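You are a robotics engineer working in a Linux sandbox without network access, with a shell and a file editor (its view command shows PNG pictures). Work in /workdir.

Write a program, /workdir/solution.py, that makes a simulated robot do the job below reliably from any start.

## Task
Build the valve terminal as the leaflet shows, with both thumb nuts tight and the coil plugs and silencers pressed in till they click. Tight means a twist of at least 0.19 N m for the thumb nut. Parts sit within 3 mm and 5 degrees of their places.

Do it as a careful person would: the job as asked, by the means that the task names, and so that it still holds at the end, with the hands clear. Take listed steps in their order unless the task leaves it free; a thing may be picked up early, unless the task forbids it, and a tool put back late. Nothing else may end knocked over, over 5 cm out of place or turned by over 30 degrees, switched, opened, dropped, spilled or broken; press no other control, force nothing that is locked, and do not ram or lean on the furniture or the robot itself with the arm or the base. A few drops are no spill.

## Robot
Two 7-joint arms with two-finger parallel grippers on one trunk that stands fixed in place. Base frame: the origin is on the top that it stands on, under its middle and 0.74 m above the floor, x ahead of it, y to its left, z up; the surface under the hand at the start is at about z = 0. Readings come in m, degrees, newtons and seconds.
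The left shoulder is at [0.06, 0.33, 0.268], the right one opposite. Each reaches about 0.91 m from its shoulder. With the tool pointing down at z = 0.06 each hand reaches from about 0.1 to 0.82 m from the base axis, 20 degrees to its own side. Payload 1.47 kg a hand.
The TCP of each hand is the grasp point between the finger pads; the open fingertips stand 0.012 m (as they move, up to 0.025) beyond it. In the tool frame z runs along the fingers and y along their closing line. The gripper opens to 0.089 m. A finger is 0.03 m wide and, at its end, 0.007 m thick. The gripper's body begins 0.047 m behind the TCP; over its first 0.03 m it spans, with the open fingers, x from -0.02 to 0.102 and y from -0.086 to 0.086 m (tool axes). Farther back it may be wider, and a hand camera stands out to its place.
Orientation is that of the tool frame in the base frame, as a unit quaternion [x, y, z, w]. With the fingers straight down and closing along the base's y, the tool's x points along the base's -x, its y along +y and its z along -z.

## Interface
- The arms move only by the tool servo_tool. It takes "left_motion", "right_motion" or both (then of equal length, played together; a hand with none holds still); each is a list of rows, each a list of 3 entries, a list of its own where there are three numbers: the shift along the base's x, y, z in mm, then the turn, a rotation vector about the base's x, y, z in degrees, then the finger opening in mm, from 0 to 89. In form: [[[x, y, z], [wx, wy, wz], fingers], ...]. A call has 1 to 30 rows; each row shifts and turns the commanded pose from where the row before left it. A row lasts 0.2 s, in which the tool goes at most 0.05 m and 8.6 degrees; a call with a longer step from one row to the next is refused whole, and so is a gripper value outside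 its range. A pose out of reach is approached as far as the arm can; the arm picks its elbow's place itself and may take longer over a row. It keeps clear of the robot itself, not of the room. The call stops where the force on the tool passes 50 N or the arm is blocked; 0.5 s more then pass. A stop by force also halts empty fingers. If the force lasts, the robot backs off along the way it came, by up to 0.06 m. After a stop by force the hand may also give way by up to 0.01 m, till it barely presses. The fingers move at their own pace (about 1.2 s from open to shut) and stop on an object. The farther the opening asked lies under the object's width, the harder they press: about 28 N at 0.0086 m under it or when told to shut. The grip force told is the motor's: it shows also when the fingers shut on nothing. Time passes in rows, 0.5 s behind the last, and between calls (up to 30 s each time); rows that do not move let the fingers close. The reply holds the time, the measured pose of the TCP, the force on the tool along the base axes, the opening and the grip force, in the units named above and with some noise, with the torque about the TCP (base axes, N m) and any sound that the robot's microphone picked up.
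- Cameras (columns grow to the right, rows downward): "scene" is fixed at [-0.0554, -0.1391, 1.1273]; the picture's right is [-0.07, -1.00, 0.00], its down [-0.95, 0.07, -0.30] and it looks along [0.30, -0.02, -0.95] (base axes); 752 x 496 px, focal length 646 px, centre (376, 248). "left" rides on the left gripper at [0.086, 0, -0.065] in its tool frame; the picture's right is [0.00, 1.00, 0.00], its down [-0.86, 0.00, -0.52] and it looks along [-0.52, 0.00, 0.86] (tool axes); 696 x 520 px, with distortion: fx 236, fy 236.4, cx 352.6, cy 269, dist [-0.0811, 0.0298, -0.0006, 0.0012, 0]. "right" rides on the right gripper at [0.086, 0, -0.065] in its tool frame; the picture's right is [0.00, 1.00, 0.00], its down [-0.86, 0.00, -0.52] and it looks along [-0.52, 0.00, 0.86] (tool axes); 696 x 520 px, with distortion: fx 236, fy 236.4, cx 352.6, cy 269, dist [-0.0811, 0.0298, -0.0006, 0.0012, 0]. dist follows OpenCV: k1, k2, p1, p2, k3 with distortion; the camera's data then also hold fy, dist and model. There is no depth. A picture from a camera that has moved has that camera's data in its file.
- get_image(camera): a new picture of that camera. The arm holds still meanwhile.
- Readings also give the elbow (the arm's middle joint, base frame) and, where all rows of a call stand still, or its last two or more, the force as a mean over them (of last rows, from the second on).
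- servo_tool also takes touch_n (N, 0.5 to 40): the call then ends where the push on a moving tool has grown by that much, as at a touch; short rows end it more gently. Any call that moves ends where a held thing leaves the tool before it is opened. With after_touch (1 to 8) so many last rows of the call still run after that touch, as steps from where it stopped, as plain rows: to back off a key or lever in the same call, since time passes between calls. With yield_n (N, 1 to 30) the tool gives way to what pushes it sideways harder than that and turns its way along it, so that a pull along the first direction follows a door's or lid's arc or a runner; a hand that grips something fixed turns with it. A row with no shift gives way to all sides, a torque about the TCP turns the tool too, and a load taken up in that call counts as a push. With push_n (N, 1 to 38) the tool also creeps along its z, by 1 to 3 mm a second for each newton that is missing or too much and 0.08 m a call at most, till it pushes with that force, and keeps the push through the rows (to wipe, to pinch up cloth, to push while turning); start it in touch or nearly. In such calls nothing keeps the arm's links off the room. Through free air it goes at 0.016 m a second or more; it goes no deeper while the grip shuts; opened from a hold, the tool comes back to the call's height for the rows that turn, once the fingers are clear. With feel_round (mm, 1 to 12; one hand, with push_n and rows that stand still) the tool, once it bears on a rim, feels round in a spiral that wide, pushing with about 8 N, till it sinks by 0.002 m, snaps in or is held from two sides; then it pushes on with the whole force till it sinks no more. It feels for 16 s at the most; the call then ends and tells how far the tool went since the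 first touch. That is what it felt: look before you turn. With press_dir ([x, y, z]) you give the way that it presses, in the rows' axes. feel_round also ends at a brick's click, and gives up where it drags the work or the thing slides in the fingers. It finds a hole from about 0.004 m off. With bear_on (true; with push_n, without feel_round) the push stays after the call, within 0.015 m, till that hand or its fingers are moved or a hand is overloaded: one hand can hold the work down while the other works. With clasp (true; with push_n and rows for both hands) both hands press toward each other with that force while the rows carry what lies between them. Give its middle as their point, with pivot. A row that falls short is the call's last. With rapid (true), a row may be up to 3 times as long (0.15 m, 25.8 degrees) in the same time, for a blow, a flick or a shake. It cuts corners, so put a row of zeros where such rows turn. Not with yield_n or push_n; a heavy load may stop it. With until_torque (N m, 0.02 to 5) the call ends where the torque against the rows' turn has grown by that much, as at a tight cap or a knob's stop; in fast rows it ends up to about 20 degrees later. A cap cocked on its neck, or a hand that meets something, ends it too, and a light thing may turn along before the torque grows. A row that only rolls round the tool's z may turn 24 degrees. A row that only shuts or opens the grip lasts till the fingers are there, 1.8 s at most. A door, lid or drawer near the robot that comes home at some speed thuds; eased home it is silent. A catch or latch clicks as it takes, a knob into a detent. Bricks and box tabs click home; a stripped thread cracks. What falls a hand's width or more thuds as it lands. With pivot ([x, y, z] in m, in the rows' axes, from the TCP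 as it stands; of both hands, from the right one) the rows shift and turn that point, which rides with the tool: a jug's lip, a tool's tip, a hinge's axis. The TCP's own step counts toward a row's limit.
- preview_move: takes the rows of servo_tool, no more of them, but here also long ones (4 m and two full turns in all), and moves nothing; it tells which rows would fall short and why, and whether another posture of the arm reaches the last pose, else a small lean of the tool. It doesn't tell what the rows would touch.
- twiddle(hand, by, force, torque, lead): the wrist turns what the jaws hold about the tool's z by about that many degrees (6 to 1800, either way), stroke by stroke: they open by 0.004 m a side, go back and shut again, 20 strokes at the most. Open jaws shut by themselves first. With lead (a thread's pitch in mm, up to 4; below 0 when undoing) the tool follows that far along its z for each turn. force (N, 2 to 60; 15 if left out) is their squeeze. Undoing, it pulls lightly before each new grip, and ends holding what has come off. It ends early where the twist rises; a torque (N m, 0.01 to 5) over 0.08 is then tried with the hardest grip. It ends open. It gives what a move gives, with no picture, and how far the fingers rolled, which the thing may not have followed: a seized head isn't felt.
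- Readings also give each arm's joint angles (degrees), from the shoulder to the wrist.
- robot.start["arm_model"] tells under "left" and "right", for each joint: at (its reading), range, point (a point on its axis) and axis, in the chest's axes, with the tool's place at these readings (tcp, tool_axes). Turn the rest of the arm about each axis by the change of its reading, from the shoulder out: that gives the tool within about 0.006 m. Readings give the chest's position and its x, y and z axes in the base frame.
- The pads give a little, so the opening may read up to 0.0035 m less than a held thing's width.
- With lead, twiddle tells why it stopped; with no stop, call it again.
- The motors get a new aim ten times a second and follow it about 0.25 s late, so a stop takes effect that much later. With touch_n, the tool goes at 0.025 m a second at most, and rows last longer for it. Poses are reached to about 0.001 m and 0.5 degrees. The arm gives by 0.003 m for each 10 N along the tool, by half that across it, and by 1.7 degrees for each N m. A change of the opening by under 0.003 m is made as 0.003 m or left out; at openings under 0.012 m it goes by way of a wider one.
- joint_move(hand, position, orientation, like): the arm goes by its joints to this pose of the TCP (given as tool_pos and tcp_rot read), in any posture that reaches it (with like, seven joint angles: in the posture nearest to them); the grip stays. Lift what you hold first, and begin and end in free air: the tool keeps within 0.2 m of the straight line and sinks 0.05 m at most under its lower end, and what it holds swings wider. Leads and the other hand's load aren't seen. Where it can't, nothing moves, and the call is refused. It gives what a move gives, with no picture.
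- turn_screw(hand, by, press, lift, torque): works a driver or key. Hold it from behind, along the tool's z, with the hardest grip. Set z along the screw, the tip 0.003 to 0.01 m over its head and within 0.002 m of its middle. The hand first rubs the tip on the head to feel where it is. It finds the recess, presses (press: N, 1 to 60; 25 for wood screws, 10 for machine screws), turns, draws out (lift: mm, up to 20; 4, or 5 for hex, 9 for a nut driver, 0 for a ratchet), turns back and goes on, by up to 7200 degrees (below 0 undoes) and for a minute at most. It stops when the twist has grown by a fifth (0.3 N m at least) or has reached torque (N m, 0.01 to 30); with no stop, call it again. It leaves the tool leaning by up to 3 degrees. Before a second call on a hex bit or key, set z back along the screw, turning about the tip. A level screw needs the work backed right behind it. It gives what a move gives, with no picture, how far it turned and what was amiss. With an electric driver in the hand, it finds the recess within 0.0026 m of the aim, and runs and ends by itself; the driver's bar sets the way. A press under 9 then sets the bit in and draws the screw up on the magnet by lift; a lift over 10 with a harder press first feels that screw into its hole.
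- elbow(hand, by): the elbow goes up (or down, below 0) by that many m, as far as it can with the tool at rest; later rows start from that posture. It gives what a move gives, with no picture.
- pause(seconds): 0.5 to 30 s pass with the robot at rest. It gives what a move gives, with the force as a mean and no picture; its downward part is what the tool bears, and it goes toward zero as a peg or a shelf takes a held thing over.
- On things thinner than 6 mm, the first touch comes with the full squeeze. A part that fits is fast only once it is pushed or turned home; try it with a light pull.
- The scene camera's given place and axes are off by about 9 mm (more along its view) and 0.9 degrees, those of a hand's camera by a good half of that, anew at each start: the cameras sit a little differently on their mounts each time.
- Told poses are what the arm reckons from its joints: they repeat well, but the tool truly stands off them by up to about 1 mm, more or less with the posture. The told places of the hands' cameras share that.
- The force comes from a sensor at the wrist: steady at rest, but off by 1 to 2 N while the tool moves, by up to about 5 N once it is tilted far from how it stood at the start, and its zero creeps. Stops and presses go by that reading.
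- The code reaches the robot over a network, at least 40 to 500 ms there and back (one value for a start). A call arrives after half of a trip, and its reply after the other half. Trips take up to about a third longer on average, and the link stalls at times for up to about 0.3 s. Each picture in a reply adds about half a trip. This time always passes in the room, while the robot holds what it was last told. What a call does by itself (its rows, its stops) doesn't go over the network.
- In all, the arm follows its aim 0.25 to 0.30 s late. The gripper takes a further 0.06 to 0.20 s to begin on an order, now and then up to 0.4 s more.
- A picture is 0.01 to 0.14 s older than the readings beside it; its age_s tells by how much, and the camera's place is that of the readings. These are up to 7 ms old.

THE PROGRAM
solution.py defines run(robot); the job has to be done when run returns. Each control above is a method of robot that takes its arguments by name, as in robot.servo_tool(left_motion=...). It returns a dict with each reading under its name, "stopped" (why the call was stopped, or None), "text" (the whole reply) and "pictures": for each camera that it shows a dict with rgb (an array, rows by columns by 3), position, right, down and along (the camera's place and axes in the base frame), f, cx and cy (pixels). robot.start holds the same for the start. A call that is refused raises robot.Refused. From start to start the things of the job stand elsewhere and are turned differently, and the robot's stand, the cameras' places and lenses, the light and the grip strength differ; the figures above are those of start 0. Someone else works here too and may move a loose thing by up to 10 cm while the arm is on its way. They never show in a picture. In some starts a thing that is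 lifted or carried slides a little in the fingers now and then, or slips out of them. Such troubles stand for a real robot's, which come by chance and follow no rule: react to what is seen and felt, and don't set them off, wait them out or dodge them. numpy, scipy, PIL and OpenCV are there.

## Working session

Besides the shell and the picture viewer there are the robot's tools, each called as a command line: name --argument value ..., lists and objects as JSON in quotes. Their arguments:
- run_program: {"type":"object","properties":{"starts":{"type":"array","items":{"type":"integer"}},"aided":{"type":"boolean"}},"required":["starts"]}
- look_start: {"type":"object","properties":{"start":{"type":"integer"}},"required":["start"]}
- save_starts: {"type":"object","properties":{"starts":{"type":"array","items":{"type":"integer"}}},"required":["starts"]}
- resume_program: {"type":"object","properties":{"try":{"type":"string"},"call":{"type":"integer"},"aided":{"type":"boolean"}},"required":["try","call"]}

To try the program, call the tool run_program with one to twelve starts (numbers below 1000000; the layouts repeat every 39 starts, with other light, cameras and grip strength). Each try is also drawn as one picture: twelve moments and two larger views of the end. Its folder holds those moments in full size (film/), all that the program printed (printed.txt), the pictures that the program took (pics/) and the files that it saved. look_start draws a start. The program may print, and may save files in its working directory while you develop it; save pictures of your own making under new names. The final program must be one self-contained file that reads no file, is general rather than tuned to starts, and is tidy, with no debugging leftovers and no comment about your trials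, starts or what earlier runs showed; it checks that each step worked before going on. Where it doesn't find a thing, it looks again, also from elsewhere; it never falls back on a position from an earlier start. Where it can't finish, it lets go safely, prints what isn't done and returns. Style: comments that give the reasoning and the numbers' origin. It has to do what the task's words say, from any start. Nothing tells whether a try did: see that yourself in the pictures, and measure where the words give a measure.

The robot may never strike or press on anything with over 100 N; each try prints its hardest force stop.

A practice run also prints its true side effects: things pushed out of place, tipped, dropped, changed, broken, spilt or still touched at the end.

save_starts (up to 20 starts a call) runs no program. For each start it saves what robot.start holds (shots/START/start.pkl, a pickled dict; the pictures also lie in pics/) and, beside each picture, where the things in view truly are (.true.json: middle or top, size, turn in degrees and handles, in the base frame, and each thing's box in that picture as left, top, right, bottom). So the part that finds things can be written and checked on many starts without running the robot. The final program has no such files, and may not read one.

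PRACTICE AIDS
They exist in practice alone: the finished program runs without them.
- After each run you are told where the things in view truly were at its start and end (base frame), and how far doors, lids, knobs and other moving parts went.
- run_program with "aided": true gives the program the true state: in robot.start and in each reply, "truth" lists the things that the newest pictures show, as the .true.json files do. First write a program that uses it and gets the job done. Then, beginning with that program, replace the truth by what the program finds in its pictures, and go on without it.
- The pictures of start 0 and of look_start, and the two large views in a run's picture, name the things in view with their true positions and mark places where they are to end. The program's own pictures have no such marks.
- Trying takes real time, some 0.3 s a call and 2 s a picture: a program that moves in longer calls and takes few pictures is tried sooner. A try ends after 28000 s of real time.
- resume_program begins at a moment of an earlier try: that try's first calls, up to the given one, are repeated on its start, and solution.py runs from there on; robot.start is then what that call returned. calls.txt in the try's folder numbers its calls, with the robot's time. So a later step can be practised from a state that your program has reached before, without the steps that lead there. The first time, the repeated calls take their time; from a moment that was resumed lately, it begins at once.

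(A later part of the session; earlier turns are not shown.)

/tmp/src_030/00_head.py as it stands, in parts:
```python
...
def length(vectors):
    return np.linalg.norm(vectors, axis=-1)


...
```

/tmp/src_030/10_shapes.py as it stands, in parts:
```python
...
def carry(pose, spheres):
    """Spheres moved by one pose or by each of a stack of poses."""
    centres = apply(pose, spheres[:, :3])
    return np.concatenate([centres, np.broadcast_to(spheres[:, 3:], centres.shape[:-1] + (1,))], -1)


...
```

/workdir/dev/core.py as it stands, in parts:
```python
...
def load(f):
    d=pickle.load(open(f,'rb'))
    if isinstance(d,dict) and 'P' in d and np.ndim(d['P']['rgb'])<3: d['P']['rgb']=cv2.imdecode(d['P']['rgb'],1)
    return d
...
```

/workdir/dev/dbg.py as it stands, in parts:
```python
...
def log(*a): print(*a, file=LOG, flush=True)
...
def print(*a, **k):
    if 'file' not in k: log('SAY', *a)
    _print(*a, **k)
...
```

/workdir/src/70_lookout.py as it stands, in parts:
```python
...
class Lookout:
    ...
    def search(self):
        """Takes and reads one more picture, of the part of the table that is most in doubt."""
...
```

```bash
cd /workdir && cat dev/t67.py; cat dev/dbg.py | head -80; cat dev/simplan.py
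```

```text
from core import *
import re
rows=[]
for d in sorted(glob.glob('runs/02[3-9]_*')+glob.glob('runs/03*')):
    if not os.path.exists(d+'/start.pkl') or d.startswith('runs/029'): continue
    rig=Rig(Fake(load(d+'/start.pkl'))); last={}
    for l in open(d+'/log.txt'):
        m=re.match(r"  #(\d+) \d+s (servo|joint) ([lr]) .*?\[([^\]]*)\] F \[.*?\] w ([\d.]+) .*?q \[([^\]]*)\]",l)
        if m:
            a=rig.arms[m[3]=='r']; p=np.array(m[4].split(),float); q=np.array(m[6].split(),float)
            T=a.chain.tool_poses(q[None])[0]; T[:3,3]=p; q=a.chain.solve(T,q[None],3)[0][0] if 'would meet' in l else q
            last=dict(a=a,w=float(m[5]))
            rows.append((d[5:],int(m[1]),a,q,T,float(m[5]),'meet' if 'would meet' in l else 'ok'))
        m=re.match(r"   REFUSED joint_move (.*?) \[([^\]]*)\]",l)
        if m and last:
            q=np.array(m[2].split(),float); rows.append((d[5:],0,last['a'],q,last['a'].chain.tool_poses(q[None])[0],last['w'],'refused'))
pickle.dump([(r[0],r[1],r[2].side,*r[3:]) for r in rows],open('/tmp/selfrows.pkl','wb'))
print(len(rows))
def feats(a,q,T,w):
    col=Obstacles((np.eye(4),s) for s in a.chain.column); tr=Obstacles((np.eye(4),s) for s in TRUNK)
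    H=hand_spheres(round(w)); n=len(H)-len(HAND_BODY); P=carry(T,H); L=a.chain.arm_spheres(q[None])[0]; hull=carry(T,HAND_HULL)
    own=length(L[:5,None,:3]-hull[None,:,:3])-L[:5,None,3]-hull[None,:,3]
    return [col.clearance(P[:n],150),col.clearance(P[n:],150),col.clearance(L[5:],150),tr.clearance(P[:n],150),tr.clearance(P[n:],150),tr.clearance(L,150),own.min(),q[3]]
print('fing-col body-col link-col fing-tr body-tr link-tr own q3')
OK=[]
seen=set()
for r in rows:
    if r[6]!='ok':
        k=(r[0],tuple(r[3].round(-1)))
        if k in seen: continue
        seen.add(k); print(r[0],r[1],r[2].side[0],r[6],r[4][:3,3].round(),r[3].round().astype(int),np.round(feats(r[2],*r[3:6])).astype(int))
    elif min(length((r[4][:3,3]-r[2].chain.shoulder)[:2]),length(r[4][:2,3]))<210: OK.append((r,feats(r[2],*r[3:6])))
F=np.array([f for r,f in OK]); print(len(F)); 
for j in range(7):
    for i in np.argsort(F[:,j])[:4]: r=OK[i][0]; print('OK',j,r[0],r[1],r[2].side[0],r[4][:3,3].round(),r[3].round().astype(int),F[i].round().astype(int))
import pickle, os, time, traceback
np.set_printoptions(suppress=True, precision=2, linewidth=250)
LOG = open('log.txt', 'w')
def log(*a): print(*a, file=LOG, flush=True)
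SKIP = ('left_', 'right_', 'chest', 't:', 'left joints', 'right joints')
G = dict(n=0, pics=0, truth=[], job=None, t0=time.time())
_call = Rig.call
def _logged(self, control, **a):
    try: r = _call(self, control, **a)
    except self.robot.Refused as e:
        G['n'] += 1; log('   REFUSED', control, e, np.round(a.get('like', 0))); raise
    G['n'] += 1
    if r.get('truth') is not None and r.get('pictures'): G['truth'] = r['truth']
    keys = {k: v for k, v in r.items() if not k.startswith(SKIP) and not k.startswith('stopped') and k not in ('text', 'pictures', 'truth', 't', 'stopped', 'taken')}
    side = a.get('hand') or a.get('camera') or ('left' if 'left_motion' in a else 'right')
    arm = self.arms[side == 'right']
    opts = {k: v for k, v in a.items() if not k.endswith('_motion') and k not in ('position', 'orientation', 'like', 'hand', 'camera', 'press_dir')}
    extra = 'dq %.1f' % np.abs(arm.joints - a['like']).max() if control == 'joint_move' else ''
    if control == 'get_image':
        G['pics'] += 1; job = G['job']; P = dict(r['pictures'][side]); P['rgb'] = cv2.imencode('.png', np.asarray(P['rgb'], np.uint8))[1]
        h = job.hands.hold
        pickle.dump(dict(P=P, truth=r.get('truth'), state={k: v for k, v in self.arms[0].readings.items() if k not in ('pictures', 'truth', 'text', 'arm_model')},
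                         things=[(t.kind.name, t.pose, t.fitted, t.sharpness, t.trust) for t in job.bench.things], fitted=list(job.fitted), n=G['n'],
                         hold=h and (h.thing.kind.name, h.pose, tuple(h.move.grasp))), open('%03d_%s.pkl' % (G['pics'], side[0]), 'wb'))
        log('  #%d PIC %03d_%s' % (G['n'], G['pics'], side[0]), 'by', traceback.extract_stack()[-3].name); return r
    log('  #%d %.0fs %s %s' % (G['n'], self.arms[0].readings['t'], control[:5], side[0]), opts or '', arm.tool[:3, 3].round(1), 'F', arm.force, 'w %.1f' % arm.opening, 'T', np.array(arm.readings[side + '_wrist_torque']), 'q', arm.joints.round().astype(int), 'dR', difference(G.get('ref', arm.tool), arm.tool)[3:].round(1) if control != 'joint_move' and 'ref' in G else '', (r.get('stopped') or '')[:70], keys or '', extra)
    return r
Rig.call = _logged
def wrap(cls, name, after=None, before=None):
    old = getattr(cls, name)
    def new(self, *a, **k):
        b = before(self, *a, **k) if before else None
        r = old(self, *a, **k)
        if after: after(self, r, b, *a, **k)
        return r
    setattr(cls, name, new)
def truth_near(c, d=20): return [(u['name'][-6:], (1000 * np.array(u['centre']) - c).round(1), u['yaw'], u['tilt']) for u in G['truth'] if length(1000 * np.array(u['centre']) - c) < d]
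def _begun(self, *a):
    b = self.bench; pickle.dump((b.manifold, [x.camera.mount for x in b.rig.arms]), open('cal.pkl', 'wb')); pickle.dump(self.sheets[0][0], open('tent.pkl', 'wb'))
    log('BEGUN M', b.manifold[:2, 3], round(heading(b.manifold), 1), len(self.sightings), 'tent', self.sheets[0][0][:2, 3], [difference(x.camera.told_mount, x.camera.mount) for x in b.rig.arms])
wrap(Lookout, 'begin', _begun)
def _obs(self, r, b, view):
    old, t0 = b; now = self.bench.things
    f = lambda t: '%s(%.0f,%.0f,%.0f|%.0f,%.0f s%.1f t%.1f%s)' % (t.kind.name.replace('silencer holder', 'holder')[:5], *t.middle, heading(t.pose), np.degrees(np.arccos(np.clip(t.pose[2, 2], -1, 1))), t.sharpness, t.trust, '?' * t.unsure)
    log('   obs %d things %.1fs' % (len(now), time.time() - t0), ' '.join('-' + f(t) for t in old if t not in now and not any(length(u.middle - t.middle) < 8 and u.kind is t.kind for u in now)), ' '.join('+' + f(t) for t in now if t not in old))
wrap(Lookout, 'observe', _obs, lambda self, *a: (list(self.bench.things), time.time()))
def _rec(evidences, kind, point, places):
    t0 = time.time(); r = _reconstruct(evidences, kind, point, places)
    log('STUDY', kind.name, point.round(), len(evidences), 'views ->', r and (r.middle.round(1), 'up', r.pose[2, :3].round(2), 'yaw %.0f' % heading(r.pose)), '%.0fs' % (time.time() - t0), 'truth', truth_near(r.middle if r else point, 20 if r else 80)); return r
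_reconstruct, reconstruct = reconstruct, _rec
wrap(Job, 'lose', None, lambda self, step: log('LOSE', step.name, 'b %.2f' % G.get('backing', 0), truth_near(apply(self.bench.manifold @ step.place, step.kind.shape.middle), 40)))
wrap(Lookout, 'search', None, lambda self: log('SEARCH'))
wrap(Lookout, 'inspect', lambda self, r, b, t: r and log('INSPECTED', t.kind.name, t.middle))
wrap(Hands, 'drag', lambda self, r, b, t, d: log('   truth after', truth_near(b, 80)), lambda self, t, d: (log('DRAG', t.kind.name, t.middle.round(), d.arm.side, 'way', d.way.round(), 'tool z', d.access.pose[:3, 2], 'cost %.0f' % d.access.cost), t.middle)[1])
wrap(Job, 'attempt', lambda self, r, b, task: log('DONE' if r else 'AGAIN', task.name, '%.0fs' % self.rig.arms[0].readings['t']))
wrap(Hands, 'pick', None, lambda self, t, m: log('PICK', t.kind.name, t.middle.round(), m.arm.side, 'fits' if m.fits else 'STAGE to %s' % m.place.pose[:3, 3].round(), 'cost %.0f %.0f %.0f' % (m.grasp.cost, m.pick.cost, m.place.cost), 'real %.0f' % (time.time() - G['t0'])))
def _held(self, r, b, thing, move):
    tm = shift(*self.shape.middle); log('   hold vs plan', difference(inverse(move.grasp.tool) @ tm, self.pose @ tm))
wrap(Hold, '__init__', _held)
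def _meas(self, r, b, view):
    tm = shift(*self.shape.middle); log('   measure %.2f' % r, difference(b @ tm, self.pose @ tm), 'truth', truth_near(apply(view.tool @ self.pose, self.shape.middle)))
wrap(Hold, 'measure', _meas, lambda self, v: self.pose)
wrap(Job, 'manifold_in', lambda self, r, b, view, step, *a: log('   manifold', difference(self.bench.manifold @ step.place, r @ step.place)))
wrap(Job, 'seat', lambda self, r, b, step, arm, tool: log('SEAT', step.name, r, 'from', b, 'to', difference(tool, arm.tool)), lambda self, step, arm, tool: (G.update(ref=tool), difference(tool, arm.tool))[1])
wrap(Job, 'come_over', lambda self, r, b, *a: G.update(ref=r[1]))
wrap(Hands, 'withdraw', lambda *a: G.pop('ref', 0))
wrap(Job, 'locate', lambda self, r, b, step, arm: log('   locate %.1f b %.2f' % (r, G['backing']), truth_near(apply(self.bench.manifold @ step.place, step.kind.shape.middle))))
_bf = best_fit
def best_fit(*a):
    r = _bf(*a); G['backing'] = r[1]; return r
_refine = refine
def refine(view, thing, cover, prior):
    p = thing.middle; r = _refine(view, thing, cover, prior)
    if prior is not ON_TABLE: log('   low %.2f' % r, thing.middle - p, 'truth', truth_near(thing.middle))
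    return r
_print = print
def print(*a, **k):
    if 'file' not in k: log('SAY', *a)
    _print(*a, **k)
wrap(Job, '__init__', lambda self, r, b, robot: (G.update(job=self), pickle.dump(robot.start, open('start.pkl', 'wb'))))
from core import *
KN={'blanking block':BLANK,'clamp bar':CLAMP,'thumb nut':THUMB,'coil plug':COIL_PLUG,'silencer':MUFFLER,'silencer holder':STAND}
def layout(s,rng):
    rig=Rig(Fake(load(f'/workdir/shots/{s}/start.pkl'))); b=Bench(rig); lo=Lookout(b)
    f=f'/workdir/shots/{s}/M.pkl'
    if os.path.exists(f): b.manifold=load(f)
    else:
        runs=sorted(glob.glob(f'/workdir/runs/*_start{s}/cal.pkl'))
        if runs: b.manifold=load(runs[-1])[0]
        else:
            for a in rig.arms: lo.sight(a.view_of(rig.robot.start))
        pickle.dump(b.manifold,open(f,'wb'))
    T={}
    for g in glob.glob(f'/workdir/shots/{s}/pics/*.true.json'):
        for t in json.load(open(g))['things']: T[t['name'],tuple(t['centre'])]=t
    b.fixtures=[(b.manifold,x) for x in SURROUNDINGS]; vs=list(rng.permutation(4)); tent=None
    for t in T.values():
        c=1000*np.array(t['centre']); n=t['name']; P=shift(c[0],c[1],0)@turn(t['yaw']*Z)
        if n=='leaflet': tent=P; continue
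        k=KN.get(n) or (WHITE,BLUE)[vs.pop()%2]
        if k is COIL_PLUG: P=P@turn(90*Z)
        P0=P
        for _ in range(50):
            if k is MUFFLER: P=P0@turn(rng.uniform(0,360)*Z)
            P=P@k.rests[0]; m=apply(P,k.shape.middle); P=shift(*((c-m)*(1,1,0)))@P
            if k is not MUFFLER or free(b,Thing(k,P),P): break
        b.things.append(Thing(k,P))
    if tent is None: tent=b.manifold@shift(0,265,0)
    b.fixtures+=leaflet(tent,6)
    for a in rig.arms: a.choose_parking(b.space(a,parked=True)); a.joints=a.parking
    return rig,b
def free(b,t,P,margin=0.5):
    body=[(np.eye(4),s) for a in b.rig.arms for s in TRUNK+a.chain.column]
    return Obstacles(b.solids(t)+body).clearance(carry(P,t.kind.spheres))>margin
def disturb(b,t,rng,fall,radius=100):
    for _ in range(100):
        r=rng.integers(len(t.kind.rests)) if fall else 0
        d=radius*np.sqrt(rng.random())*spoke(rng.uniform(0,7))
        P=shift(*(t.middle*(1,1,0)+d))@turn(rng.uniform(0,360)*Z)@t.kind.rests[r]
        if free(b,t,P) and abs(apply(inverse(b.manifold),P[:3,3])[1])<360: t.pose=P; return r
STAT=[]
def way(sp,a,g,spheres,leeways):
    for l in leeways:
        v=sp.route(a,g,spheres,np.zeros((0,7)),l)
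        if v: return v,l
    raise Setback('no way')
def drive(b,m,check):
    if not check: return True
    a=m.arm; o=b.rig.other(a); o.joints=o.parking
    try:
        way(b.space(a),a.joints,m.pick.joints,hand_spheres(m.pick.opening),(np.inf,))
        th=check; load_=carry(inverse(m.grasp.tool),th.kind.spheres); t0=time.time()
        v,l=way(b.space(a,th),m.pick.joints,m.place.joints,np.vstack([hand_spheres(m.grasp.width),load_]),(70,150,np.inf))
        v=[m.pick.joints]+v; line=np.vstack([np.linspace(p,q,20) for p,q in zip(v,v[1:])]); P=a.chain.tool_poses(line)[:,:3,3]
        STAT.append((th.kind.name,l,P[:,2].max(),length(np.diff(P,axis=0)).sum(),time.time()-t0,len(v),m.pick.joints,m.place.joints))
    except Setback: return False
    a.joints=m.place.joints; return True
def job(s,seed,mode,verbose=False,routes=True):
    rng=np.random.default_rng(seed); rig,b=layout(s,rng); out=[]; J=Job(rig.robot); J.bench=b; J.rig=rig; early=[]
    J.lookout.inspect=lambda t: False
    def shift_(t,m):
        if m: early.append((t.kind.name,'put')); t.pose=m.place.pose; return True
        d=b.plan_drag(t); early.append((t.kind.name,'drag %s lean %.0f'%(d.way.round(),np.degrees(np.arccos(-d.access.pose[2,2]))) if d else 'none'))
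        if d: t.pose=shift(*d.way)@t.pose
        return bool(d)
    J.shift=shift_; t0=time.time()
    for _ in range(8*(not mode)):
        if J.make_room(None): break
    if early: print(s,'early',early,'%.0fs'%(time.time()-t0),flush=True)
    for step in STEPS:
        goal=b.manifold@step.place; things=sorted(b.loose(step.kind),key=lambda t:length(t.middle-goal[:3,3]))
        if not things: continue
        r=0
        if mode: things=things[:1]; r=disturb(b,things[0],rng,mode=='fall')
        p0=things[0].middle; t0=time.time(); moves=[]; ok=False
        for n in range(5):
            t,m=choose(b,things,goal)
            if m is None:
                t=things[0]; d=b.plan_drag(t)
                if not d: break
                d.arm.joints=d.arm.parking; b.rig.other(d.arm).joints=b.rig.other(d.arm).parking
                try: way(b.space(d.arm),d.arm.joints,d.access.joints,hand_spheres(0),(np.inf,))
                except Setback: moves.append('noroute-drag'); b.barred.append((d.arm.side,d.access.pose)); continue
                t.pose=shift(*d.way)@t.pose; moves.append('drag %s %s lean %.0f c%.0f'%(d.arm.side[0],d.way.round(),np.degrees(np.arccos(-d.access.pose[2,2])),d.access.cost)); continue
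            if not drive(b,m,routes and t):
                moves.append('noroute'); b.barred.append((m.arm.side,m.pick.pose@m.grasp.tool)); continue
            moves.append('%s%s%s %.0f+%.0f+%.0f'%(m.arm.side[0],'F' if m.pick.joints[5]<0 else '','' if m.fits else '>',m.grasp.cost,m.pick.cost,m.place.cost))
            if m.fits: ok=True; break
            t.pose=m.place.pose; things=[t]
        t=t or things[0]; t.pose,t.fitted=goal,True; b.barred.clear()
        out.append((s,step.kind.name,r,ok,moves,time.time()-t0,p0))
        if verbose or not ok or len(moves)>2 or 'drag' in str(moves) or time.time()-t0>25: print(s,seed,step.name,'rest',r,p0.round(),apply(inverse(b.manifold),p0).round(),ok,moves,'%.1fs'%(time.time()-t0),flush=True)
    return out
def choose(b,things,goal):
    plans=[(t,b.plan(t,goal,(0,))) for t in things]
    plans=sorted(((t,m) for t,m in plans if m and move_cost(m)<AWKWARD),key=lambda p:move_cost(p[1]))
    for t,m in itertools.chain(plans,((t,b.plan(t,goal)) for t in things)):
        if m: return t,m
    return None,None
if __name__=='__main__':
    mode=sys.argv[1] if sys.argv[1]!='-' else None; R=[]
    for s in eval(sys.argv[2]): R+=job(s,int(sys.argv[3])+s,mode,len(sys.argv)>4)
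    import collections
    print('n',len(R),'fail',sum(not r[3] for r in R),'moves',collections.Counter(len(r[4]) for r in R),'flipped',sum('F' in m for r in R for m in r[4]),'noroute',sum(m=='noroute' for r in R for m in r[4]),'time %.1f max %.1f'%(np.mean([r[5] for r in R]),max(r[5] for r in R)))
    pickle.dump(R,open('/tmp/R_%s_%s.pkl'%(mode,sys.argv[2].replace(' ','')),'wb'))
    print('leeways',collections.Counter(x[1] for x in STAT),'height pct',np.percentile([x[2] for x in STAT],[50,90,97,100]),'len',np.percentile([x[3] for x in STAT],[50,90,97,100]),'time',np.percentile([x[4] for x in STAT],[50,90,97,100]))
    for x in STAT:
        if x[1]>150: print(x[0],x[1],round(x[2]),round(x[3]),'%.0fs'%x[4],x[6].round(),x[7].round())
```

```bash
cd /workdir && export OMP_NUM_THREADS=1 && cat > dev/t71.py <<'EOF'
from core import *
rows=pickle.load(open('/tmp/selfrows.pkl','rb'))
H=np.array([[0,0,-13,40],[0,0,-85,71],[82,0,-89,28]],float)
def shy(T,S):
    P=carry(T,H); d=length(P[:,:2]-S); dz=np.maximum(0,88-P[:,2])+np.maximum(0,P[:,2]-290)
    return (np.hypot(d,dz)-70-H[:,3])
SH={'left':np.array([60,330.]),'right':np.array([60,-330.])}
seen=set(); ok=[]
for name,n,side,q,T,w,why in rows:
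    own=shy(T,SH[side]); oth=shy(T,SH['left' if side=='right' else 'right']); tr=shy(T,np.zeros(2))
    if why=='ok': ok.append((own.min(),oth.min(),name,n,side,T[:3,3].round(),q)); continue
    k=(name,tuple(q.round(-1)))
    if k in seen: continue
    seen.add(k); print(name,n,side[0],why,T[:3,3].round(),q.round().astype(int),'own',own.round(),'other %.0f'%oth.min())
for j in 0,1:
    print('ok')
    for o in sorted(ok,key=lambda o:o[j])[:60:3]: print('%.0f %.0f'%o[:2],*o[2:])
EOF
python dev/t71.py
```

```text
023_start1 0 l refused [187. 233. 118.] [ -29  -37   45  161 -147  -52  148] own [ 50.  19. 141.] other 437
023_start1 97 l meet [171. 262.  99.] [  8 -25  78 163  -7  76 148] own [23. 22. 46.] other 388
023_start7 226 r meet [192.  22.  85.] [ 82  -2   5 153 -74  45 139] own [261. 207. 275.] other 187
025_start1 140 l meet [172. 262.  99.] [  8 -26  78 163  -6  76 148] own [23. 22. 44.] other 389
025_start13 0 r refused [ 171. -322.  134.] [ -47   26   78  147  -23  105 -127] own [11. 39. 51.] other 476
025_start13 0 r refused [ 164. -270.  103.] [ -50   51   91  150  -34  103 -146] own [20. 45. 47.] other 422
025_start13 0 r refused [ 179. -305.  172.] [ -60   35  100  146  -24  113 -144] own [21. 46. 52.] other 456
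025_start15 0 l refused [  4. 207. 282.] [ 32 -20  37 141  23 128  98] own [31. 47. 55.] other 333
025_start17 0 r refused [ 170. -354.  102.] [-23 -24  69 165  -6  78 151] own [ 6.  6. 27.] other 491
025_start17 0 l refused [226. 213. 121.] [-13 -75  52 171  50  81 144] own [93. 62. 24.] other 426
025_start17 0 l refused [220. 205. 124.] [-12 -79  53 171  52  84 115] own [93. 62. 32.] other 417
025_start17 0 l refused [-58. 309. 594.] [142 -85  29 127 -28  86  36] own [218. 205. 327.] other 619
025_start17 0 r refused [ 153. -244.  525.] [ 64 -53  -5 104  -5 122 -68] own [168. 199. 261.] other 515
025_start17 0 l refused [ 53. 192. 523.] [ 105  -68   -5  117   -1  104 -108] own [168. 184. 221.] other 472
025_start2 0 l refused [222. 365. 100.] [-11 -26  63 170 -20  68 146] own [54. 26. 64.] other 501
025_start2 0 l refused [-80. 340. 594.] [  97  -83   42  109  -26  105 -142] own [231. 240. 226.] other 651
025_start2 0 r refused [ 194. -283.  173.] [-17 -90  28 173  28  96 -74] own [ 32.   1. 113.] other 471
025_start2 0 r refused [ 194. -282.  284.] [-25 -80  19 153  19 105 -77] own [ 32.  21. 129.] other 474
025_start4 0 r refused [-206. -233.  556.] [161 -59 -19 130  36  71  28] own [277. 243. 337.] other 499
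025_start4 0 r refused [ -77. -368.  173.] [159 -90  28 173  28  96  12] own [ 32.   1. 110.] other 570
025_start5 0 r refused [ 104. -238.  107.] [ -28   43   88  151  -24   97 -146] own [ 3. 34. 40.] other 366
025_start5 0 r refused [ 116. -240.  107.] [ -53   36   90  153  -15   90 -147] own [ 6. 35. 41.] other 401
025_start5 0 r refused [ 135. -240.  186.] [ -35   25  102  144  -15  111 -151] own [18. 50. 61.] other 364
025_start5 324 r meet [  97. -220.  108.] [  -6   50   87  148  -31  104 -145] own [16. 46. 52.] other 337
025_start5 0 r refused [-229. -397.  886.] [  39  -81   30   80  -60   67 -114] own [551. 499. 479.] other 785
025_start5 0 r refused [ -20. -403.  557.] [125 -94  42 118 -26 106  44] own [184. 194. 305.] other 687
025_start5 0 r refused [ -71. -280.  594.] [ 72 -83  42 109 -26 105  96] own [231. 239. 318.] other 593
025_start5 0 l refused [228.  74. 159.] [ -22   44  121  174  -97  107 -147] own [188. 112. 104.] other 292
026_start13 0 l refused [-48. 333. 182.] [ -91    5 -121  148   15  108  -26] own [  7.  33. 118.] other 486
026_start13 0 l refused [132. 392. 166.] [-10  -5 -58 150   8 103   2] own [ -5.  25. 100.] other 628
026_start13 0 l refused [ 65. 145. 127.] [ 32 -96  55 172  56 100 158] own [75. 43. 20.] other 335
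026_start13 0 l refused [ 46. 132. 174.] [ 29 -76  45 161  44  98 127] own [89. 64. 26.] other 314
026_start13 0 l refused [ 36. 150. 149.] [ 27 -75  48 164  47 101 136] own [73. 51. 16.] other 327
026_start13 0 l refused [ 50. 140. 228.] [ 15 -68  39 151  38 111 129] own [82. 64. 31.] other 316
027_start48 0 r refused [-178. -126.  568.] [124 -35  43 119 -62  99 143] own [308. 278. 318.] other 486
027_start53 0 r refused [ 170. -273.  118.] [ -16   64   94  157  -47  125 -137] own [15.  9. 19.] other 399
027_start53 0 r refused [ 210. -328.  187.] [ -37   48   99  153  -40  131 -134] own [39. 25. 28.] other 453
027_start53 0 r refused [ 163. -248.  128.] [ -18   71   99  153  -45  127 -140] own [26. 30. 39.] other 376
027_start53 0 r refused [ 169. -248.  158.] [ -24   71  109  153  -41  129 -143] own [30. 31. 38.] other 380
027_start53 0 r refused [  48. -204.  189.] [ 58 -65  46 159  17  98  97] own [22. 23. 42.] other 361
027_start53 0 r refused [  47. -228.  105.] [ 58 -39  82 160  12  84 140] own [ 0. 16. 26.] other 386
027_start53 0 r refused [ 126. -243.  103.] [  64  -23  -75  165    7   79 -153] own [ 1. -0. 23.] other 474
027_start53 932 l meet [ 127. -202.   60.] [  65   69    8   47   26  111 -144] own [433. 443. 457.] other 14
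027_start56 0 r refused [ 171. -352.  101.] [-22 -24  69 165  -6  78 151] own [ 6.  6. 27.] other 489
027_start58 0 r refused [-296. -567.  950.] [ 74 -64  35  56 -22  43 162] own [669. 601. 580.] other 1004
028_start44 0 r refused [ 152. -372.  130.] [ 22  -3 -71 152   8  94 152] own [ 1. 29. 39.] other 608
028_start44 0 r refused [ 148. -380.  136.] [ 18  17 -72 148  17 102 155] own [ 1. 32. 49.] other 618
028_start44 0 r refused [ 148. -397.  146.] [ 30  19 -90 148  18 103 152] own [10. 40. 50.] other 634
028_start44 565 r meet [ 104. -422.   33.] [ 18  45 -73 154  36  84 145] own [12. 30. 28.] other 654
028_start50 0 r refused [ 103. -220.  104.] [ -19   45   88  149  -27   98 -146] own [19. 48. 51.] other 344
028_start50 0 r refused [ 105. -221.  153.] [ -24   52   94  145  -22  109 -147] own [19. 52. 61.] other 344
028_start50 0 l refused [163. -32. 106.] [  16  -31   62  166  127   38 -123] own [257. 175. 267.] other 215
028_start57 0 r refused [ 181. -279.  280.] [-63 -46  16 153  30 126 -99] own [ 21.   7. 120.] other 521
028_start92 0 r refused [  35. -234.  103.] [ 55 -46  86 158  19  88 136] own [-2. 19. 26.] other 390
030_start122 412 r meet [ 104. -240.  102.] [ 12 -65  57 170  36  94 -37] own [ -3.   0. 117.] other 382
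030_start122 0 r refused [ 105. -238.  101.] [ -30   42   86  151  -23   95 -146] own [ 4. 35. 41.] other 369
030_start122 0 r refused [ 109. -242.  159.] [ -15   33   85  145  -16  109 -126] own [ 3. 39. 62.] other 357
030_start122 0 r refused [ 108. -231.  129.] [ -35   41   95  150  -20   99 -142] own [11. 41. 46.] other 363
030_start122 0 r refused [  98. -235.   99.] [ -10   47   87  151  -31  101 -147] own [ 3. 32. 38.] other 352
030_start122 453 r meet [ 118. -235.   72.] [ 165   72 -108  168   52  100  -36] own [  7.  10. 123.] other 409
030_start122 466 r meet [ 121. -232.  101.] [ -48   39   86  151  -17   90 -144] own [16. 44. 51.] other 393
030_start122 472 r meet [ 141. -248.   85.] [ -67   38   83  153  -16   84 -143] own [15. 39. 47.] other 444
030_start122 0 r refused [ 162. -339.  111.] [ -75   39   73  145  -21  102 -110] own [ 5. 41. 71.] other 532
030_start122 0 r refused [  95. -249.   97.] [ 65 -20  -3 165   1  80 -88] own [-12.   7.  79.] other 385
030_start122 0 r refused [  95. -249.   97.] [ 65 -20  -3 165   1  80  92] own [-12.   7.  69.] other 390
030_start122 550 r meet [  89. -241.   73.] [ 84 -13  -1 165  -5  74  87] own [-8. 12. 91.] other 370
030_start122 560 r meet [ 112. -244.   78.] [ 43 -16  -2 165   8  74  96] own [-1. 14. 56.] other 413
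030_start125 397 l meet [ 287. -276.  188.] [ 56  40  21  69 -14  74 -68] own [537. 507. 576.] other 63
030_start126 0 r refused [  41. -169.  103.] [106 -34  56 173 -14  67 138] own [50. 21. 61.] other 388
030_start134 0 r refused [ 167. -352.  100.] [-23 -23  69 165  -6  78 152] own [ 3.  4. 25.] other 490
ok
-5 358 030_start122 420 right [  99. -239.  106.] [ 152. -110.  -72.  164.  -50.  132.   63.]
-5 381 030_start122 409 right [ 103. -241.  105.] [ 12. -65.  58. 169.  35.  94. -37.]
-3 377 030_start122 527 right [  96. -239.   94.] [ 66. -18.  -2. 164.   2.  79. -88.]
-2 377 028_start44 361 right [ 103. -238.  105.] [ 11. -66.  59. 169.  36.  95. -40.]
-2 383 025_start5 331 right [ 105. -239.  112.] [ 10. -64.  56. 168.  34.  95. -37.]
-1 376 028_start44 369 right [ 104. -238.  104.] [ 36. -45.  32. 171.  17.  81. -17.]
-1 412 030_start122 562 right [ 112. -244.  103.] [ 43. -20.  -2. 164.   7.  81.  97.]
-1 371 030_start122 552 right [  89. -241.   40.] [ 83.  -6.   0. 166.  -5.  65.  88.]
-1 383 025_start5 338 right [ 106. -239.   62.] [ 32. -35.  37. 174.  21.  69. -15.]
0 371 030_start122 553 right [  89. -241.   38.] [ 83.  -5.   0. 166.  -5.  64.  88.]
1 443 026_start13 300 left [-33. 291. 175.] [ -93.   24. -128.  151.   14.  105.  -33.]
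1 362 030_start122 414 right [  98. -230.  165.] [ 43. -60.  30. 166.  14.  94. -16.]
2 653 028_start44 560 right [ 104. -421.  103.] [ 32.  45. -94. 154.  27.  96. 146.]
3 378 028_start44 367 right [ 105. -238.   30.] [ 32. -25.  40. 175.  20.  57. -14.]
4 375 030_start122 532 right [  95. -239.   39.] [ 65.  -4.  -2. 165.   3.  64. -88.]
4 382 025_start5 337 right [ 105. -239.   36.] [ 30. -27.  40. 175.  21.  60. -14.]
5 641 028_start44 557 right [ 128. -407.  184.] [ 47.  20. -98. 145.   7. 109. 161.]
6 366 030_start122 545 right [  74. -223.  119.] [ 61. -21.   3. 162.   9.  85. 100.]
7 471 023_start1 105 left [181. 276.  56.] [-33. -39.  65. 167.  34.  71. 153.]
8 380 030_start134 517 right [  62. -217.  103.] [ 60. -28.  80. 161.   0.  80. 148.]
ok
384 -3 030_start122 509 left [ 102. -242.   65.] [ 84.  24.  -2. 122.  99.  27. -38.]
380 3 030_start122 488 left [ 105. -237.   65.] [ 83.  24.  -1. 123.  99.  27. -39.]
379 7 030_start122 500 left [ 104. -236.   50.] [ 84.  26.  -3. 122. 102.  28. -42.]
379 9 030_start122 502 left [ 104. -237.   38.] [ 83.  28.  -2. 121. 104.  28. -45.]
437 14 027_start53 935 left [ 128. -204.   40.] [  65.   75.    8.   40.   25.  113. -143.]
435 14 027_start53 933 left [ 127. -202.   35.] [  65.   75.    8.   41.   25.  112. -143.]
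434 14 027_start53 937 left [ 127. -202.   60.] [  65.   71.    8.   44.   26.  113. -143.]
426 16 027_start46 71 right [221. 283.  51.] [  48.   39.   34.  116. -136.   46.  138.]
434 16 027_start53 966 left [ 126. -203.   54.] [  67.   68.    2.   49.   32.  110. -144.]
542 17 027_start56 515 left [ 176. -361.   65.] [ 68.  55.   1.  71.  53.  60. -22.]
425 18 027_start46 68 right [220. 282.  27.] [  49.   43.   34.  116. -139.   48.  140.]
424 19 030_start124 76 right [221. 282.  52.] [  47.   40.   36.  117. -137.   46.  138.]
365 19 030_start122 515 left [ 106. -222.   51.] [ 82.  24.  -2. 125. 103.  28. -44.]
541 20 027_start56 516 left [ 176. -362.   46.] [ 68.  57.   2.  70.  53.  58. -23.]
369 21 030_start122 492 left [ 107. -226.   34.] [ 83.  27.  -3. 123. 105.  29. -46.]
504 21 028_start40 323 left [ 239. -291.   54.] [  43.   57.   48.   77.  -44.   64. -101.]
543 23 027_start56 517 left [ 176. -362.   39.] [ 68.  58.   2.  70.  53.  58. -23.]
322 25 028_start93 384 right [ 84. 132.  53.] [ 64.  16.  23. 130. -11.  36.  15.]
322 26 028_start52 269 right [101. 131.  32.] [ 82.  18.   3. 130.  -2.  32.  -4.]
321 26 028_start52 272 right [101. 130.  51.] [ 82.  16.   3. 130.  -2.  34.  -4.]
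```

```bash
cd /workdir && python - <<'EOF'
import glob,re
for f in sorted(glob.glob('runs/02[5-8]_*/log.txt')+glob.glob('runs/030_*/log.txt')):
    L=[l for l in open(f) if l.startswith(('PICK','DONE','AGAIN','SAY','DRAG'))]
    for i,l in enumerate(L):
        m=re.search(r'cost (\d+) (\d+) (\d+)',l)
        if m and max(int(m[2]),int(m[3]))>45: print(f[5:-8],l.strip()[:110],'=>',L[i+1].strip()[:90] if i+1<len(L) else '')
EOF
```

```text
025_start1 PICK thumb nut [ 238. -292.    9.] left fits cost 0 48 2 real 1219 => DONE fitting the right thumb nut 768s
025_start15 PICK thumb nut [ -19. -224.   12.] right STAGE to [  27. -138.   12.] cost 20 56 27 real 1597 => SAY fitting the left thumb nut: the thumb nut lies otherwise than it seemed
025_start15 PICK thumb nut [ -20. -224.   12.] right STAGE to [  27. -138.   12.] cost 20 57 28 real 1918 => SAY fitting the left thumb nut: the thumb nut is not between the fingers
025_start15 PICK thumb nut [ -20. -224.   12.] right STAGE to [  27. -138.   12.] cost 20 59 29 real 1951 => SAY fitting the left thumb nut: the thumb nut is not between the fingers
027_start47 PICK blue valve [122. -25.  30.] left fits cost 0 49 2 real 573 => DONE fitting the blue valve in station 5 369s
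027_start53 PICK silencer [  65. -207.    8.] right STAGE to [ 300. -229.   10.] cost 19 69 11 real 2232 => SAY fitting the left silencer: the robot refuses the way
027_start53 PICK silencer [  76. -202.    8.] right STAGE to [  73. -129.   10.] cost 19 67 11 real 2538 => SAY fitting the right silencer: the robot refuses the way
028_start40 PICK white valve [255. 415.  30.] left fits cost 0 46 17 real 451 => DONE fitting the white valve in station 3 291s
028_start40 PICK thumb nut [ 238. -291.    9.] left fits cost 0 46 2 real 909 => DONE fitting the right thumb nut 860s
028_start41 PICK blue valve [231. 259.  30.] right STAGE to [400.  90.   0.] cost 13 46 2 real 323 => SAY making room: the hand did not get through (stopped in row 3 (right hand): the force on
028_start41 PICK blue valve [231. 259.  30.] right STAGE to [400.  90.   0.] cost 17 48 14 real 387 => AGAIN making room 246s
028_start44 PICK thumb nut [  97. -251.    9.] right STAGE to [321.  70.   0.] cost 20 48 3 real 1146 => AGAIN fitting the right thumb nut 865s
028_start92 PICK silencer [  67. -207.    8.] right STAGE to [  13. -151.   10.] cost 19 53 19 real 2130 => AGAIN fitting the left silencer 1567s
030_start122 PICK thumb nut [  96. -252.    9.] right STAGE to [319.  70.   0.] cost 20 52 4 real 2156 => SAY fitting the right thumb nut: the hand did not get through (out of reach)
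030_start122 PICK thumb nut [  97. -252.    9.] right STAGE to [319.  70.   0.] cost 20 77 3 real 2222 => SAY fitting the right thumb nut: the hand did not get through (stopped in row 1 (right han
030_start122 PICK thumb nut [  97. -252.    9.] right STAGE to [319.  70.   0.] cost 20 97 3 real 2430 => SAY fitting the right thumb nut: the hand did not get through (out of reach)
030_start122 PICK thumb nut [  97. -251.    9.] right STAGE to [319.  70.   0.] cost 20 67 12 real 2594 => SAY fitting the right thumb nut: the hand did not get through (out of reach)
```

```bash
cd /workdir && grep -n "force on" runs/030_start124/log.txt | cut -c1-250; n=$(grep -n "force on" runs/030_start124/log.txt | head -1 | cut -d: -f1); sed -n "$((n-16)),$((n+10))p" runs/030_start124/log.txt | cut -c1-260
```

```text
73:  #53 165s servo l {'touch_n': 5} [290.  191.7  74. ] F [0.9 0.3 0.9] w 22.0 T [ 0.   -0.03  0.  ] q [  32  -23   -2  168   -1   35 -148] dR [ 0.1 -0.   0.1] stopped in row 6 (left hand): the force on the tool changed by as much  
114:  #85 242s servo r {'touch_n': 3} [401.9 -46.   27.5] F [-0.1 -0.2  0.2] w 22.0 T [0.04 0.01 0.04] q [ 80  58 -32  85  -8  91 142] dR  stopped in row 6 (right hand): the force on the tool changed by as muc  
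146:  #107 293s servo r {'touch_n': 5} [289.8 155.4  71.1] F [-0.8 -0.1  0.2] w 22.0 T [0.03 0.08 0.  ] q [  63   24    2  112   -1   44 -115] dR [-0.1 -0.1 -0.1] stopped in row 7 (right hand): the force on the tool changed by as muc  
245:  #181 473s servo r {'touch_n': 5} [289.1 119.4  71.4] F [0.  0.1 0.3] w 22.0 T [ 0.    0.   -0.01] q [ 60  19   3 120  -1  41  63] dR [0.2 0.  0.2] stopped in row 6 (right hand): the force on the tool changed by as muc  
281:  #208 524s servo l {'touch_n': 3} [419.1 383.   26.3] F [ 0.2 -1.7  2.5] w 53.9 T [-0.11 -0.03  0.03] q [ 68  36 -47 138 -38  50 146] dR  stopped in row 7 (left hand): the force on the tool changed by as much  
317:  #234 570s servo l {'touch_n': 5} [289.1  48.2  71.1] F [ 0.1 -0.8 -0.4] w 22.0 T [ 0.08 -0.03  0.  ] q [ 49  -3   2 150   1  33  50] dR [-0.2 -0.1  0.1] stopped in row 7 (left hand): the force on the tool changed by as much  
354:  #259 612s servo l {'touch_n': 5} [289.8  84.2  75. ] F [ 3.7 -0.5  0. ] w 22.0 T [ 0.07 -0.2   0.  ] q [ 44  -9   3 156   0  33  47] dR [-0.1 -0.3 -0.1] stopped in row 5 (left hand): the force on the tool changed by as much  
360:  #264 634s servo l  [287.4  85.7  83.8] F [ 0.2 -0.6 -0.5] w 27.9 T [0.09 0.03 0.  ] q [ 43 -11   4 155   1  36  47] dR [0.2 0.2 0.3] stopped in row 3 (left hand): the force on the tool passed its limit a {'stops so far': '1, the hardest at 50 N
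405:  #295 701s servo r {'touch_n': 5} [289.3  84.5 110.1] F [-0.2 -0.3  2.3] w 13.9 T [-0.23  0.03 -0.02] q [ 61   8  -1 129   2  40 -31] dR [ 0.4 -0.1  0.1] stopped in row 4 (right hand): the force on the tool changed by as muc {'stops so far': '1,
443:  #321 745s servo r {'touch_n': 5} [288.6 242.3 104.1] F [-2.4 -0.9  0.9] w 24.8 T [0.02 0.02 0.  ] q [ 66  35   3  88  -2  56 -21] dR [0.  0.1 0.1] stopped in row 6 (right hand): the force on the tool changed by as muc {'stops so far': '1, the h
498:  #357 929s servo l {'touch_n': 5} [287.8  -1.5 104.4] F [0.4 0.2 0.2] w 24.5 T [0.02 0.07 0.02] q [ 59  -2  -3 141   0  40 -34] dR [-0.  -0.1  0.1] stopped in row 7 (left hand): the force on the tool changed by as much {'stops so far': '1, the h
594:  #428 1284s servo r {'touch_n': 5} [337.7 191.5 117.1] F [-0.3 -0.1  1.2] w 18.0 T [-0.03 -0.01 -0.05] q [ 48  59   1  52  32 101  46] dR [-0.1  0.1  0. ] stopped in row 5 (right hand): the force on the tool changed by as muc {'stops so far': '1
610:  #441 1319s servo r {'touch_n': 3} [316.8 191.5 138.2] F [-0.4 -0.5  0.9] w 0.0 T [ 0.03 -0.02 -0.01] q [63 26  0 97  0 57 64] dR [0.  0.1 0. ] stopped in row 5 (right hand): the force on the tool changed by as muc {'stops so far': '1, the harde
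614:  #445 1327s servo r {'touch_n': 3} [317.2 191.7 133.9] F [-0.1 -0.5  0.9] w 0.0 T [ 0.04  0.01 -0.01] q [63 27  1 97  0 56 64] dR [0.  0.1 0. ] stopped in row 6 (right hand): the force on the tool changed by as muc {'stops so far': '1, the harde
649:  #471 1369s servo r {'touch_n': 5} [337.7 155.1 116.9] F [ 0.  -0.3  1.1] w 18.0 T [-0.02  0.03 -0.06] q [45 50  3 67 30 96 41] dR [0.3 0.1 0. ] stopped in row 5 (right hand): the force on the tool changed by as muc {'stops so far': '1, the hard
665:  #484 1402s servo r {'touch_n': 3} [317.1 156.4 137.7] F [-0.2 -0.4  0.6] w 0.0 T [ 0.03 -0.01 -0.03] q [ 62  20   0 106   0  54  62] dR [-0.1  0.  -0.2] stopped in row 4 (right hand): the force on the tool changed by as muc {'stops so far': '1,
692:  #505 1447s servo r {'touch_n': 3} [161.2  -0.7  27.1] F [-0.1 -0.5  0.3] w 18.0 T [ 0.05 -0.02 -0.02] q [ 70   2   3 155   0  23  28] dR  stopped in row 6 (right hand): the force on the tool changed by as muc {'stops so far': '1, the hardest at
730:  #533 1498s servo l {'touch_n': 5} [336.7 119.9 117.3] F [1.1 1.3 1.5] w 18.0 T [-0.14  0.34  0.14] q [ 26  19  -1 116  18  88  18] dR [ 0.2  0.1 -0.2] stopped in row 5 (left hand): the force on the tool changed by as much {'stops so far': '1, t
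746:  #546 1532s servo l {'touch_n': 3} [315.9 120.1 137.9] F [ 0.4 -0.1  0.8] w 0.0 T [-0.02  0.1   0.01] q [ 38 -19   2 152   1  47  39] dR [ 0.2  0.3 -0.1] stopped in row 4 (left hand): the force on the tool changed by as much {'stops so far': '1,
779:  #573 1585s servo r {'touch_n': 3} [161.1  -1.   27.1] F [ 0.  -0.4  0.3] w 18.0 T [ 0.03 -0.01 -0.03] q [ 69   2   4 155  -1  23  28] dR  stopped in row 5 (right hand): the force on the tool changed by as muc {'stops so far': '1, the hardest at
815:  #599 1626s servo r {'touch_n': 5} [295.4  47.9 119. ] F [0.  0.1 0.5] w 18.0 T [ 0.06 -0.04 -0.04] q [ 48   3  26 141 -71  48 -51] dR [-0.2  0.2 -0.1] stopped in row 3 (right hand): the force on the tool changed by as muc {'stops so far': '1, t
831:  #612 1661s servo r {'touch_n': 3} [317.9  47.7 138.1] F [0.1 0.  0.4] w 0.0 T [ 0.02 -0.02 -0.02] q [ 38   4  18 128  -2  48 -34] dR [0.  0.2 0.2] stopped in row 5 (right hand): the force on the tool changed by as muc {'stops so far': '1, the h
866:  #638 1706s servo r {'touch_n': 5} [338.9 269.1  80.2] F [ 0.1 -0.1  0.5] w 14.9 T [-0.01 -0.01 -0.04] q [54 61 -1 52 33 83 60] dR [ 0.1  0.1 -0.1] stopped in row 9 (right hand): the force on the tool changed by as muc {'stops so far': '1, the h
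879:  #648 1721s servo r {'touch_n': 3} [319.  274.3 108.2] F [0.2 0.1 0.5] w 0.0 T [ 0.03 -0.01 -0.03] q [66 44  0 73  0 63 66] dR [ 0.3 -0.   0.1] stopped in row 7 (right hand): the force on the tool changed by as muc {'stops so far': '1, the harde
1021:  #750 1918s servo l {'touch_n': 5} [340.2 -29.2  81. ] F [0.3 1.1 0.7] w 14.3 T [-0.15  0.21  0.07] q [ 36  30   0 106  34  78  33] dR [-0.2 -0.1  0.1] stopped in row 10 (left hand): the force on the tool changed by as muc {'stops so far': '1, 
1034:  #760 1933s servo l {'touch_n': 3} [318.3 -34.7 107.9] F [ 0.2 -0.6  1.4] w 0.0 T [0.08 0.04 0.  ] q [ 52   6   3 132   0  43  55] dR [ 0.1 -0.1 -0.2] stopped in row 8 (left hand): the force on the tool changed by as much {'stops so far': '1, t
   low 0.83 [0.13 0.05 0.3 ] truth [(' valve', array([ 0. , -0.1,  0.1]), 60.0, 0)]
  #43 150s servo l  [291.3 562.4  41.3] F [ 0.2 -0.1 -0.2] w 22.0 T [ 0.03  0.02 -0.02] q [-45  -4   0 158   0  26 -75] dR    
   hold vs plan [ 0.06  0.   -0.16  0.   -0.02  0.  ]
  #44 151s servo l  [291.7 562.6  65.9] F [ 0.1 -0.2 -1.4] w 22.0 T [ 0.03  0.01 -0.02] q [-45  -8   0 157   0  31 -75] dR    
  #45 153s servo l  [291.3 562.1 116.4] F [ 0.3 -0.2 -1.6] w 22.0 T [ 0.02  0.03 -0.02] q [-45 -17   0 155   0  42 -75] dR    
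  #46 154s joint l  [355.2 365.7 118.3] F [-0.1 -0.2 -1.4] w 22.0 T [ 0.04  0.   -0.01] q [  -7  -24    0  160    0   44 -112] dR    dq 0.5
  #47 156s joint l  [288.8 191.5 115.9] F [ 0.2  0.  -1.3] w 22.0 T [ 0.    0.05 -0.01] q [  32  -31   -1  165   -1   46 -148] dR    dq 1.2
  #48 PIC 011_l by aim
   measure 0.69 [ 0.   -0.34  0.5   0.02  0.   -0.03] truth [(' valve', array([-0.2,  0.8, -0.7]), -90.0, 3)]
   manifold [-0.52 -0.22  0.3   0.11  0.   -0.03]
  #49 159s servo l {'touch_n': 8} [288.5 191.8  96.7] F [ 0.3 -0.2 -1.2] w 22.0 T [ 0.03  0.07 -0.03] q [  32  -28   -1  167   -1   41 -148] dR    
  #50 160s servo l {'touch_n': 8} [288.5 191.6  85.6] F [ 0.4 -0.1 -1.3] w 22.0 T [ 0.02  0.07 -0.01] q [  32  -26   -1  168   -1   38 -148] dR    
  #51 PIC 012_l by aim
   measure 0.66 [ 0.   -0.08  0.02  0.03  0.   -0.03] truth [(' valve', array([ 0.6,  0.6, -1.6]), -90.0, 3)]
   manifold [-0.41 -0.28  0.41  0.06  0.01 -0.02]
  #52 163s servo l {'touch_n': 8} [288.6 191.6  80.8] F [ 0.2 -0.2 -1.4] w 22.0 T [ 0.03  0.04 -0.02] q [  32  -25   -1  168   -1   37 -148] dR    
  #53 165s servo l {'touch_n': 5} [290.  191.7  74. ] F [0.9 0.3 0.9] w 22.0 T [ 0.   -0.03  0.  ] q [  32  -23   -2  168   -1   35 -148] dR [ 0.1 -0.   0.1] stopped in row 6 (left hand): the force on the tool changed by as much  
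  #54 169s servo l {'push_n': 8, 'feel_round': 3} [289.8 192.3  73.7] F [-0.6 -1.1  0.5] w 22.0 T [ 0.   -0.01 -0.01] q [  33  -24   -2  169   -1   34 -149] dR [-0.7 -0.4 -1. ] stopped in row 3 (left hand): it sank and bears again, or is held from {'the left t
  #55 171s servo l  [289.8 192.6  74.3] F [ 0.  -0.4 -1.6] w 22.0 T [-0.02  0.04 -0.02] q [  33  -24   -2  169   -1   34 -149] dR [-0.7 -0.4 -1. ]   
  #56 172s servo l  [289.9 192.6  74.4] F [ 0.2 -0.4 -1.4] w 22.0 T [ 0.02  0.05 -0.02] q [  33  -24   -2  169   -1   34 -149] dR [-0.7 -0.4 -1. ]   
SEAT white valve in station 1 True from [-0.29 -0.17  8.87  0.12  0.2   0.12] to [ 1.01  0.83  2.47 -0.68 -0.37 -1.03]
  #57 174s servo l  [289.9 192.6  74.4] F [ 0.1 -0.1 -0.6] w 28.5 T [ 0.02  0.03 -0.02] q [  33  -24   -2  169   -1   34 -149] dR [-0.7 -0.4 -1. ]   
  #58 175s servo l  [290.2 192.6  98.9] F [-0.3 -0.3 -0.9] w 28.5 T [ 0.07 -0.04 -0.01] q [  33  -29   -2  167   -1   41 -149] dR [-0.7 -0.4 -1. ]   
  #59 177s servo l {'touch_n': 10} [289.8 192.6 118.9] F [ 0.  -0.1 -0.8] w 28.5 T [ 0.01  0.   -0.01] q [  33  -33   -2  166   -1   46 -149] dR [-0.7 -0.4 -1. ]   
  #60 PIC 013_l by locate
   manifold [-0.57  0.1   0.61  0.08  0.    0.  ]
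   locate 0.6 b 0.96 [(' valve', array([-0.2,  0.3,  0.4]), -91.0, 0)]
```

```bash
cd /workdir && sed -n "343,368p" runs/030_start124/log.txt | cut -c1-330; grep -n "^264\b\|^26[2-5]" runs/030_start124/calls.txt | cut -c1-400 | head
```

```text
  #252 602s joint l  [299.3 100.  141.6] F [ 0.4 -0.6 -1.1] w 22.0 T [0.1  0.07 0.  ] q [ 43 -18   1 150   0  51  48] dR    dq 2.0
  #253 603s joint l  [289.5  83.7 121.5] F [ 0.3 -0.5 -0.9] w 22.0 T [0.08 0.05 0.  ] q [ 45 -16   2 153   1  43  47] dR    dq 2.5
  #254 PIC 045_l by aim
   measure 0.72 [ 0.   -0.57  0.94  0.    0.   -0.02] truth [(' block', array([-0.1, -0.9, -1.3]), 91.0, 4)]
   manifold [-1.11  0.98 -0.3   0.01  0.05 -0.13]
  #255 606s servo l {'touch_n': 8} [288.4  84.5  96.4] F [ 0.1 -0.7 -0.8] w 22.0 T [0.11 0.02 0.  ] q [ 44 -13   3 155   1  38  46] dR    
  #256 608s servo l {'touch_n': 8} [288.2  84.4  85.8] F [ 0.1 -0.5 -1. ] w 22.0 T [ 0.09  0.01 -0.01] q [ 44 -11   3 155   1  36  46] dR    
  #257 PIC 046_l by aim
   measure 0.71 [ 0.   -0.01  0.1  -0.01 -0.   -0.01] truth [(' block', array([-0.1, -0.6, -1.5]), 90.0, 4)]
   manifold [-0.94  1.16 -0.12 -0.01  0.08 -0.11]
  #258 610s servo l {'touch_n': 8} [289.   84.   81.2] F [ 1.5 -0.8  0.2] w 22.0 T [ 0.05 -0.08 -0.02] q [ 44 -10   3 156   1  34  47] dR    
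  #259 612s servo l {'touch_n': 5} [289.8  84.2  75. ] F [ 3.7 -0.5  0. ] w 22.0 T [ 0.07 -0.2   0.  ] q [ 44  -9   3 156   0  33  47] dR [-0.1 -0.3 -0.1] stopped in row 5 (left hand): the force on the tool changed by as much  
  #260 629s servo l {'push_n': 8, 'feel_round': 3} [288.8  84.1  72.4] F [ 2.1 -2.2  4.4] w 22.0 T [-0.02 -0.26 -0.07] q [ 43  -9   4 156   1  32  47] dR [-0.2 -0.5  0.2]  {'the left tool went since the first touch': [-0.001, 0.0002, -0.0024]} 
  #261 630s servo l  [288.8  84.1  72.5] F [ 3.8 -4.1  1.5] w 22.0 T [-0.05 -0.19 -0.11] q [ 43  -9   4 156   1  32  47] dR [-0.5 -0.3  0.3]   
  #262 632s servo l  [288.9  83.9  72.6] F [ 2.5 -2.6  1.1] w 22.0 T [ 0.   -0.14 -0.07] q [ 43  -8   4 156   1  32  47] dR [-0.2 -0.2  0.3]   
SEAT blanking block in station 4 True from [ 0.42 -0.27  9.36 -0.23 -0.23 -0.17] to [ 0.32 -0.37  0.76 -0.23 -0.23  0.29]
  #263 633s servo l  [287.6  85.   71.8] F [ 1.6 -1.9  1.9] w 27.6 T [ 0.09  0.04 -0.03] q [ 43  -8   4 156   1  33  47] dR [0.1 0.1 0.3]   
  #264 634s servo l  [287.4  85.7  83.8] F [ 0.2 -0.6 -0.5] w 27.9 T [0.09 0.03 0.  ] q [ 43 -11   4 155   1  36  47] dR [0.2 0.2 0.3] stopped in row 3 (left hand): the force on the tool passed its limit a {'stops so far': '1, the hardest at 50 N'} 
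  #265 637s servo l {'touch_n': 10} [286.9  85.3 118.9] F [ 0.1 -0.6 -0.7] w 27.9 T [ 0.1   0.01 -0.01] q [ 43 -16   4 153   2  43  46] dR [0.1 0.1 0.3]  {'stops so far': '1, the hardest at 50 N'} 
  #266 PIC 047_l by locate
   manifold [-0.67  0.96  0.13 -0.01 -0.04 -0.14]
   locate 1.1 b 0.70 [(' block', array([-0.8,  0.3,  0. ]), 90.0, 0)]
DONE fitting the blanking block in station 4 637s
  #267 641s joint l  [377.1 214.1 186.9] F [ 0.3 -0.8 -0.9] w 27.9 T [0.14 0.05 0.  ] q [ 18 -24   2 147   1  56  36] dR   {'stops so far': '1, the hardest at 50 N'} dq 0.8
  #268 644s joint l  [382.3 368.9 257.7] F [ 0.2 -0.5 -0.4] w 27.9 T [0.08 0.04 0.  ] q [ -8 -31   1 141   0  69  25] dR   {'stops so far': '1, the hardest at 50 N'} dq 0.3
  #269 645s joint l  [305.1 562.7 332.2] F [ 0.2 -0.5 -0.6] w 27.9 T [0.08 0.04 0.  ] q [-44 -28   0 126   0  81  12] dR   {'stops so far': '1, the hardest at 50 N'} dq 0.3
262:262 631.8 s servo_tool
263:263 633.2 s servo_tool
264:264 634.5 s servo_tool
265:265 636.7 s servo_tool
```

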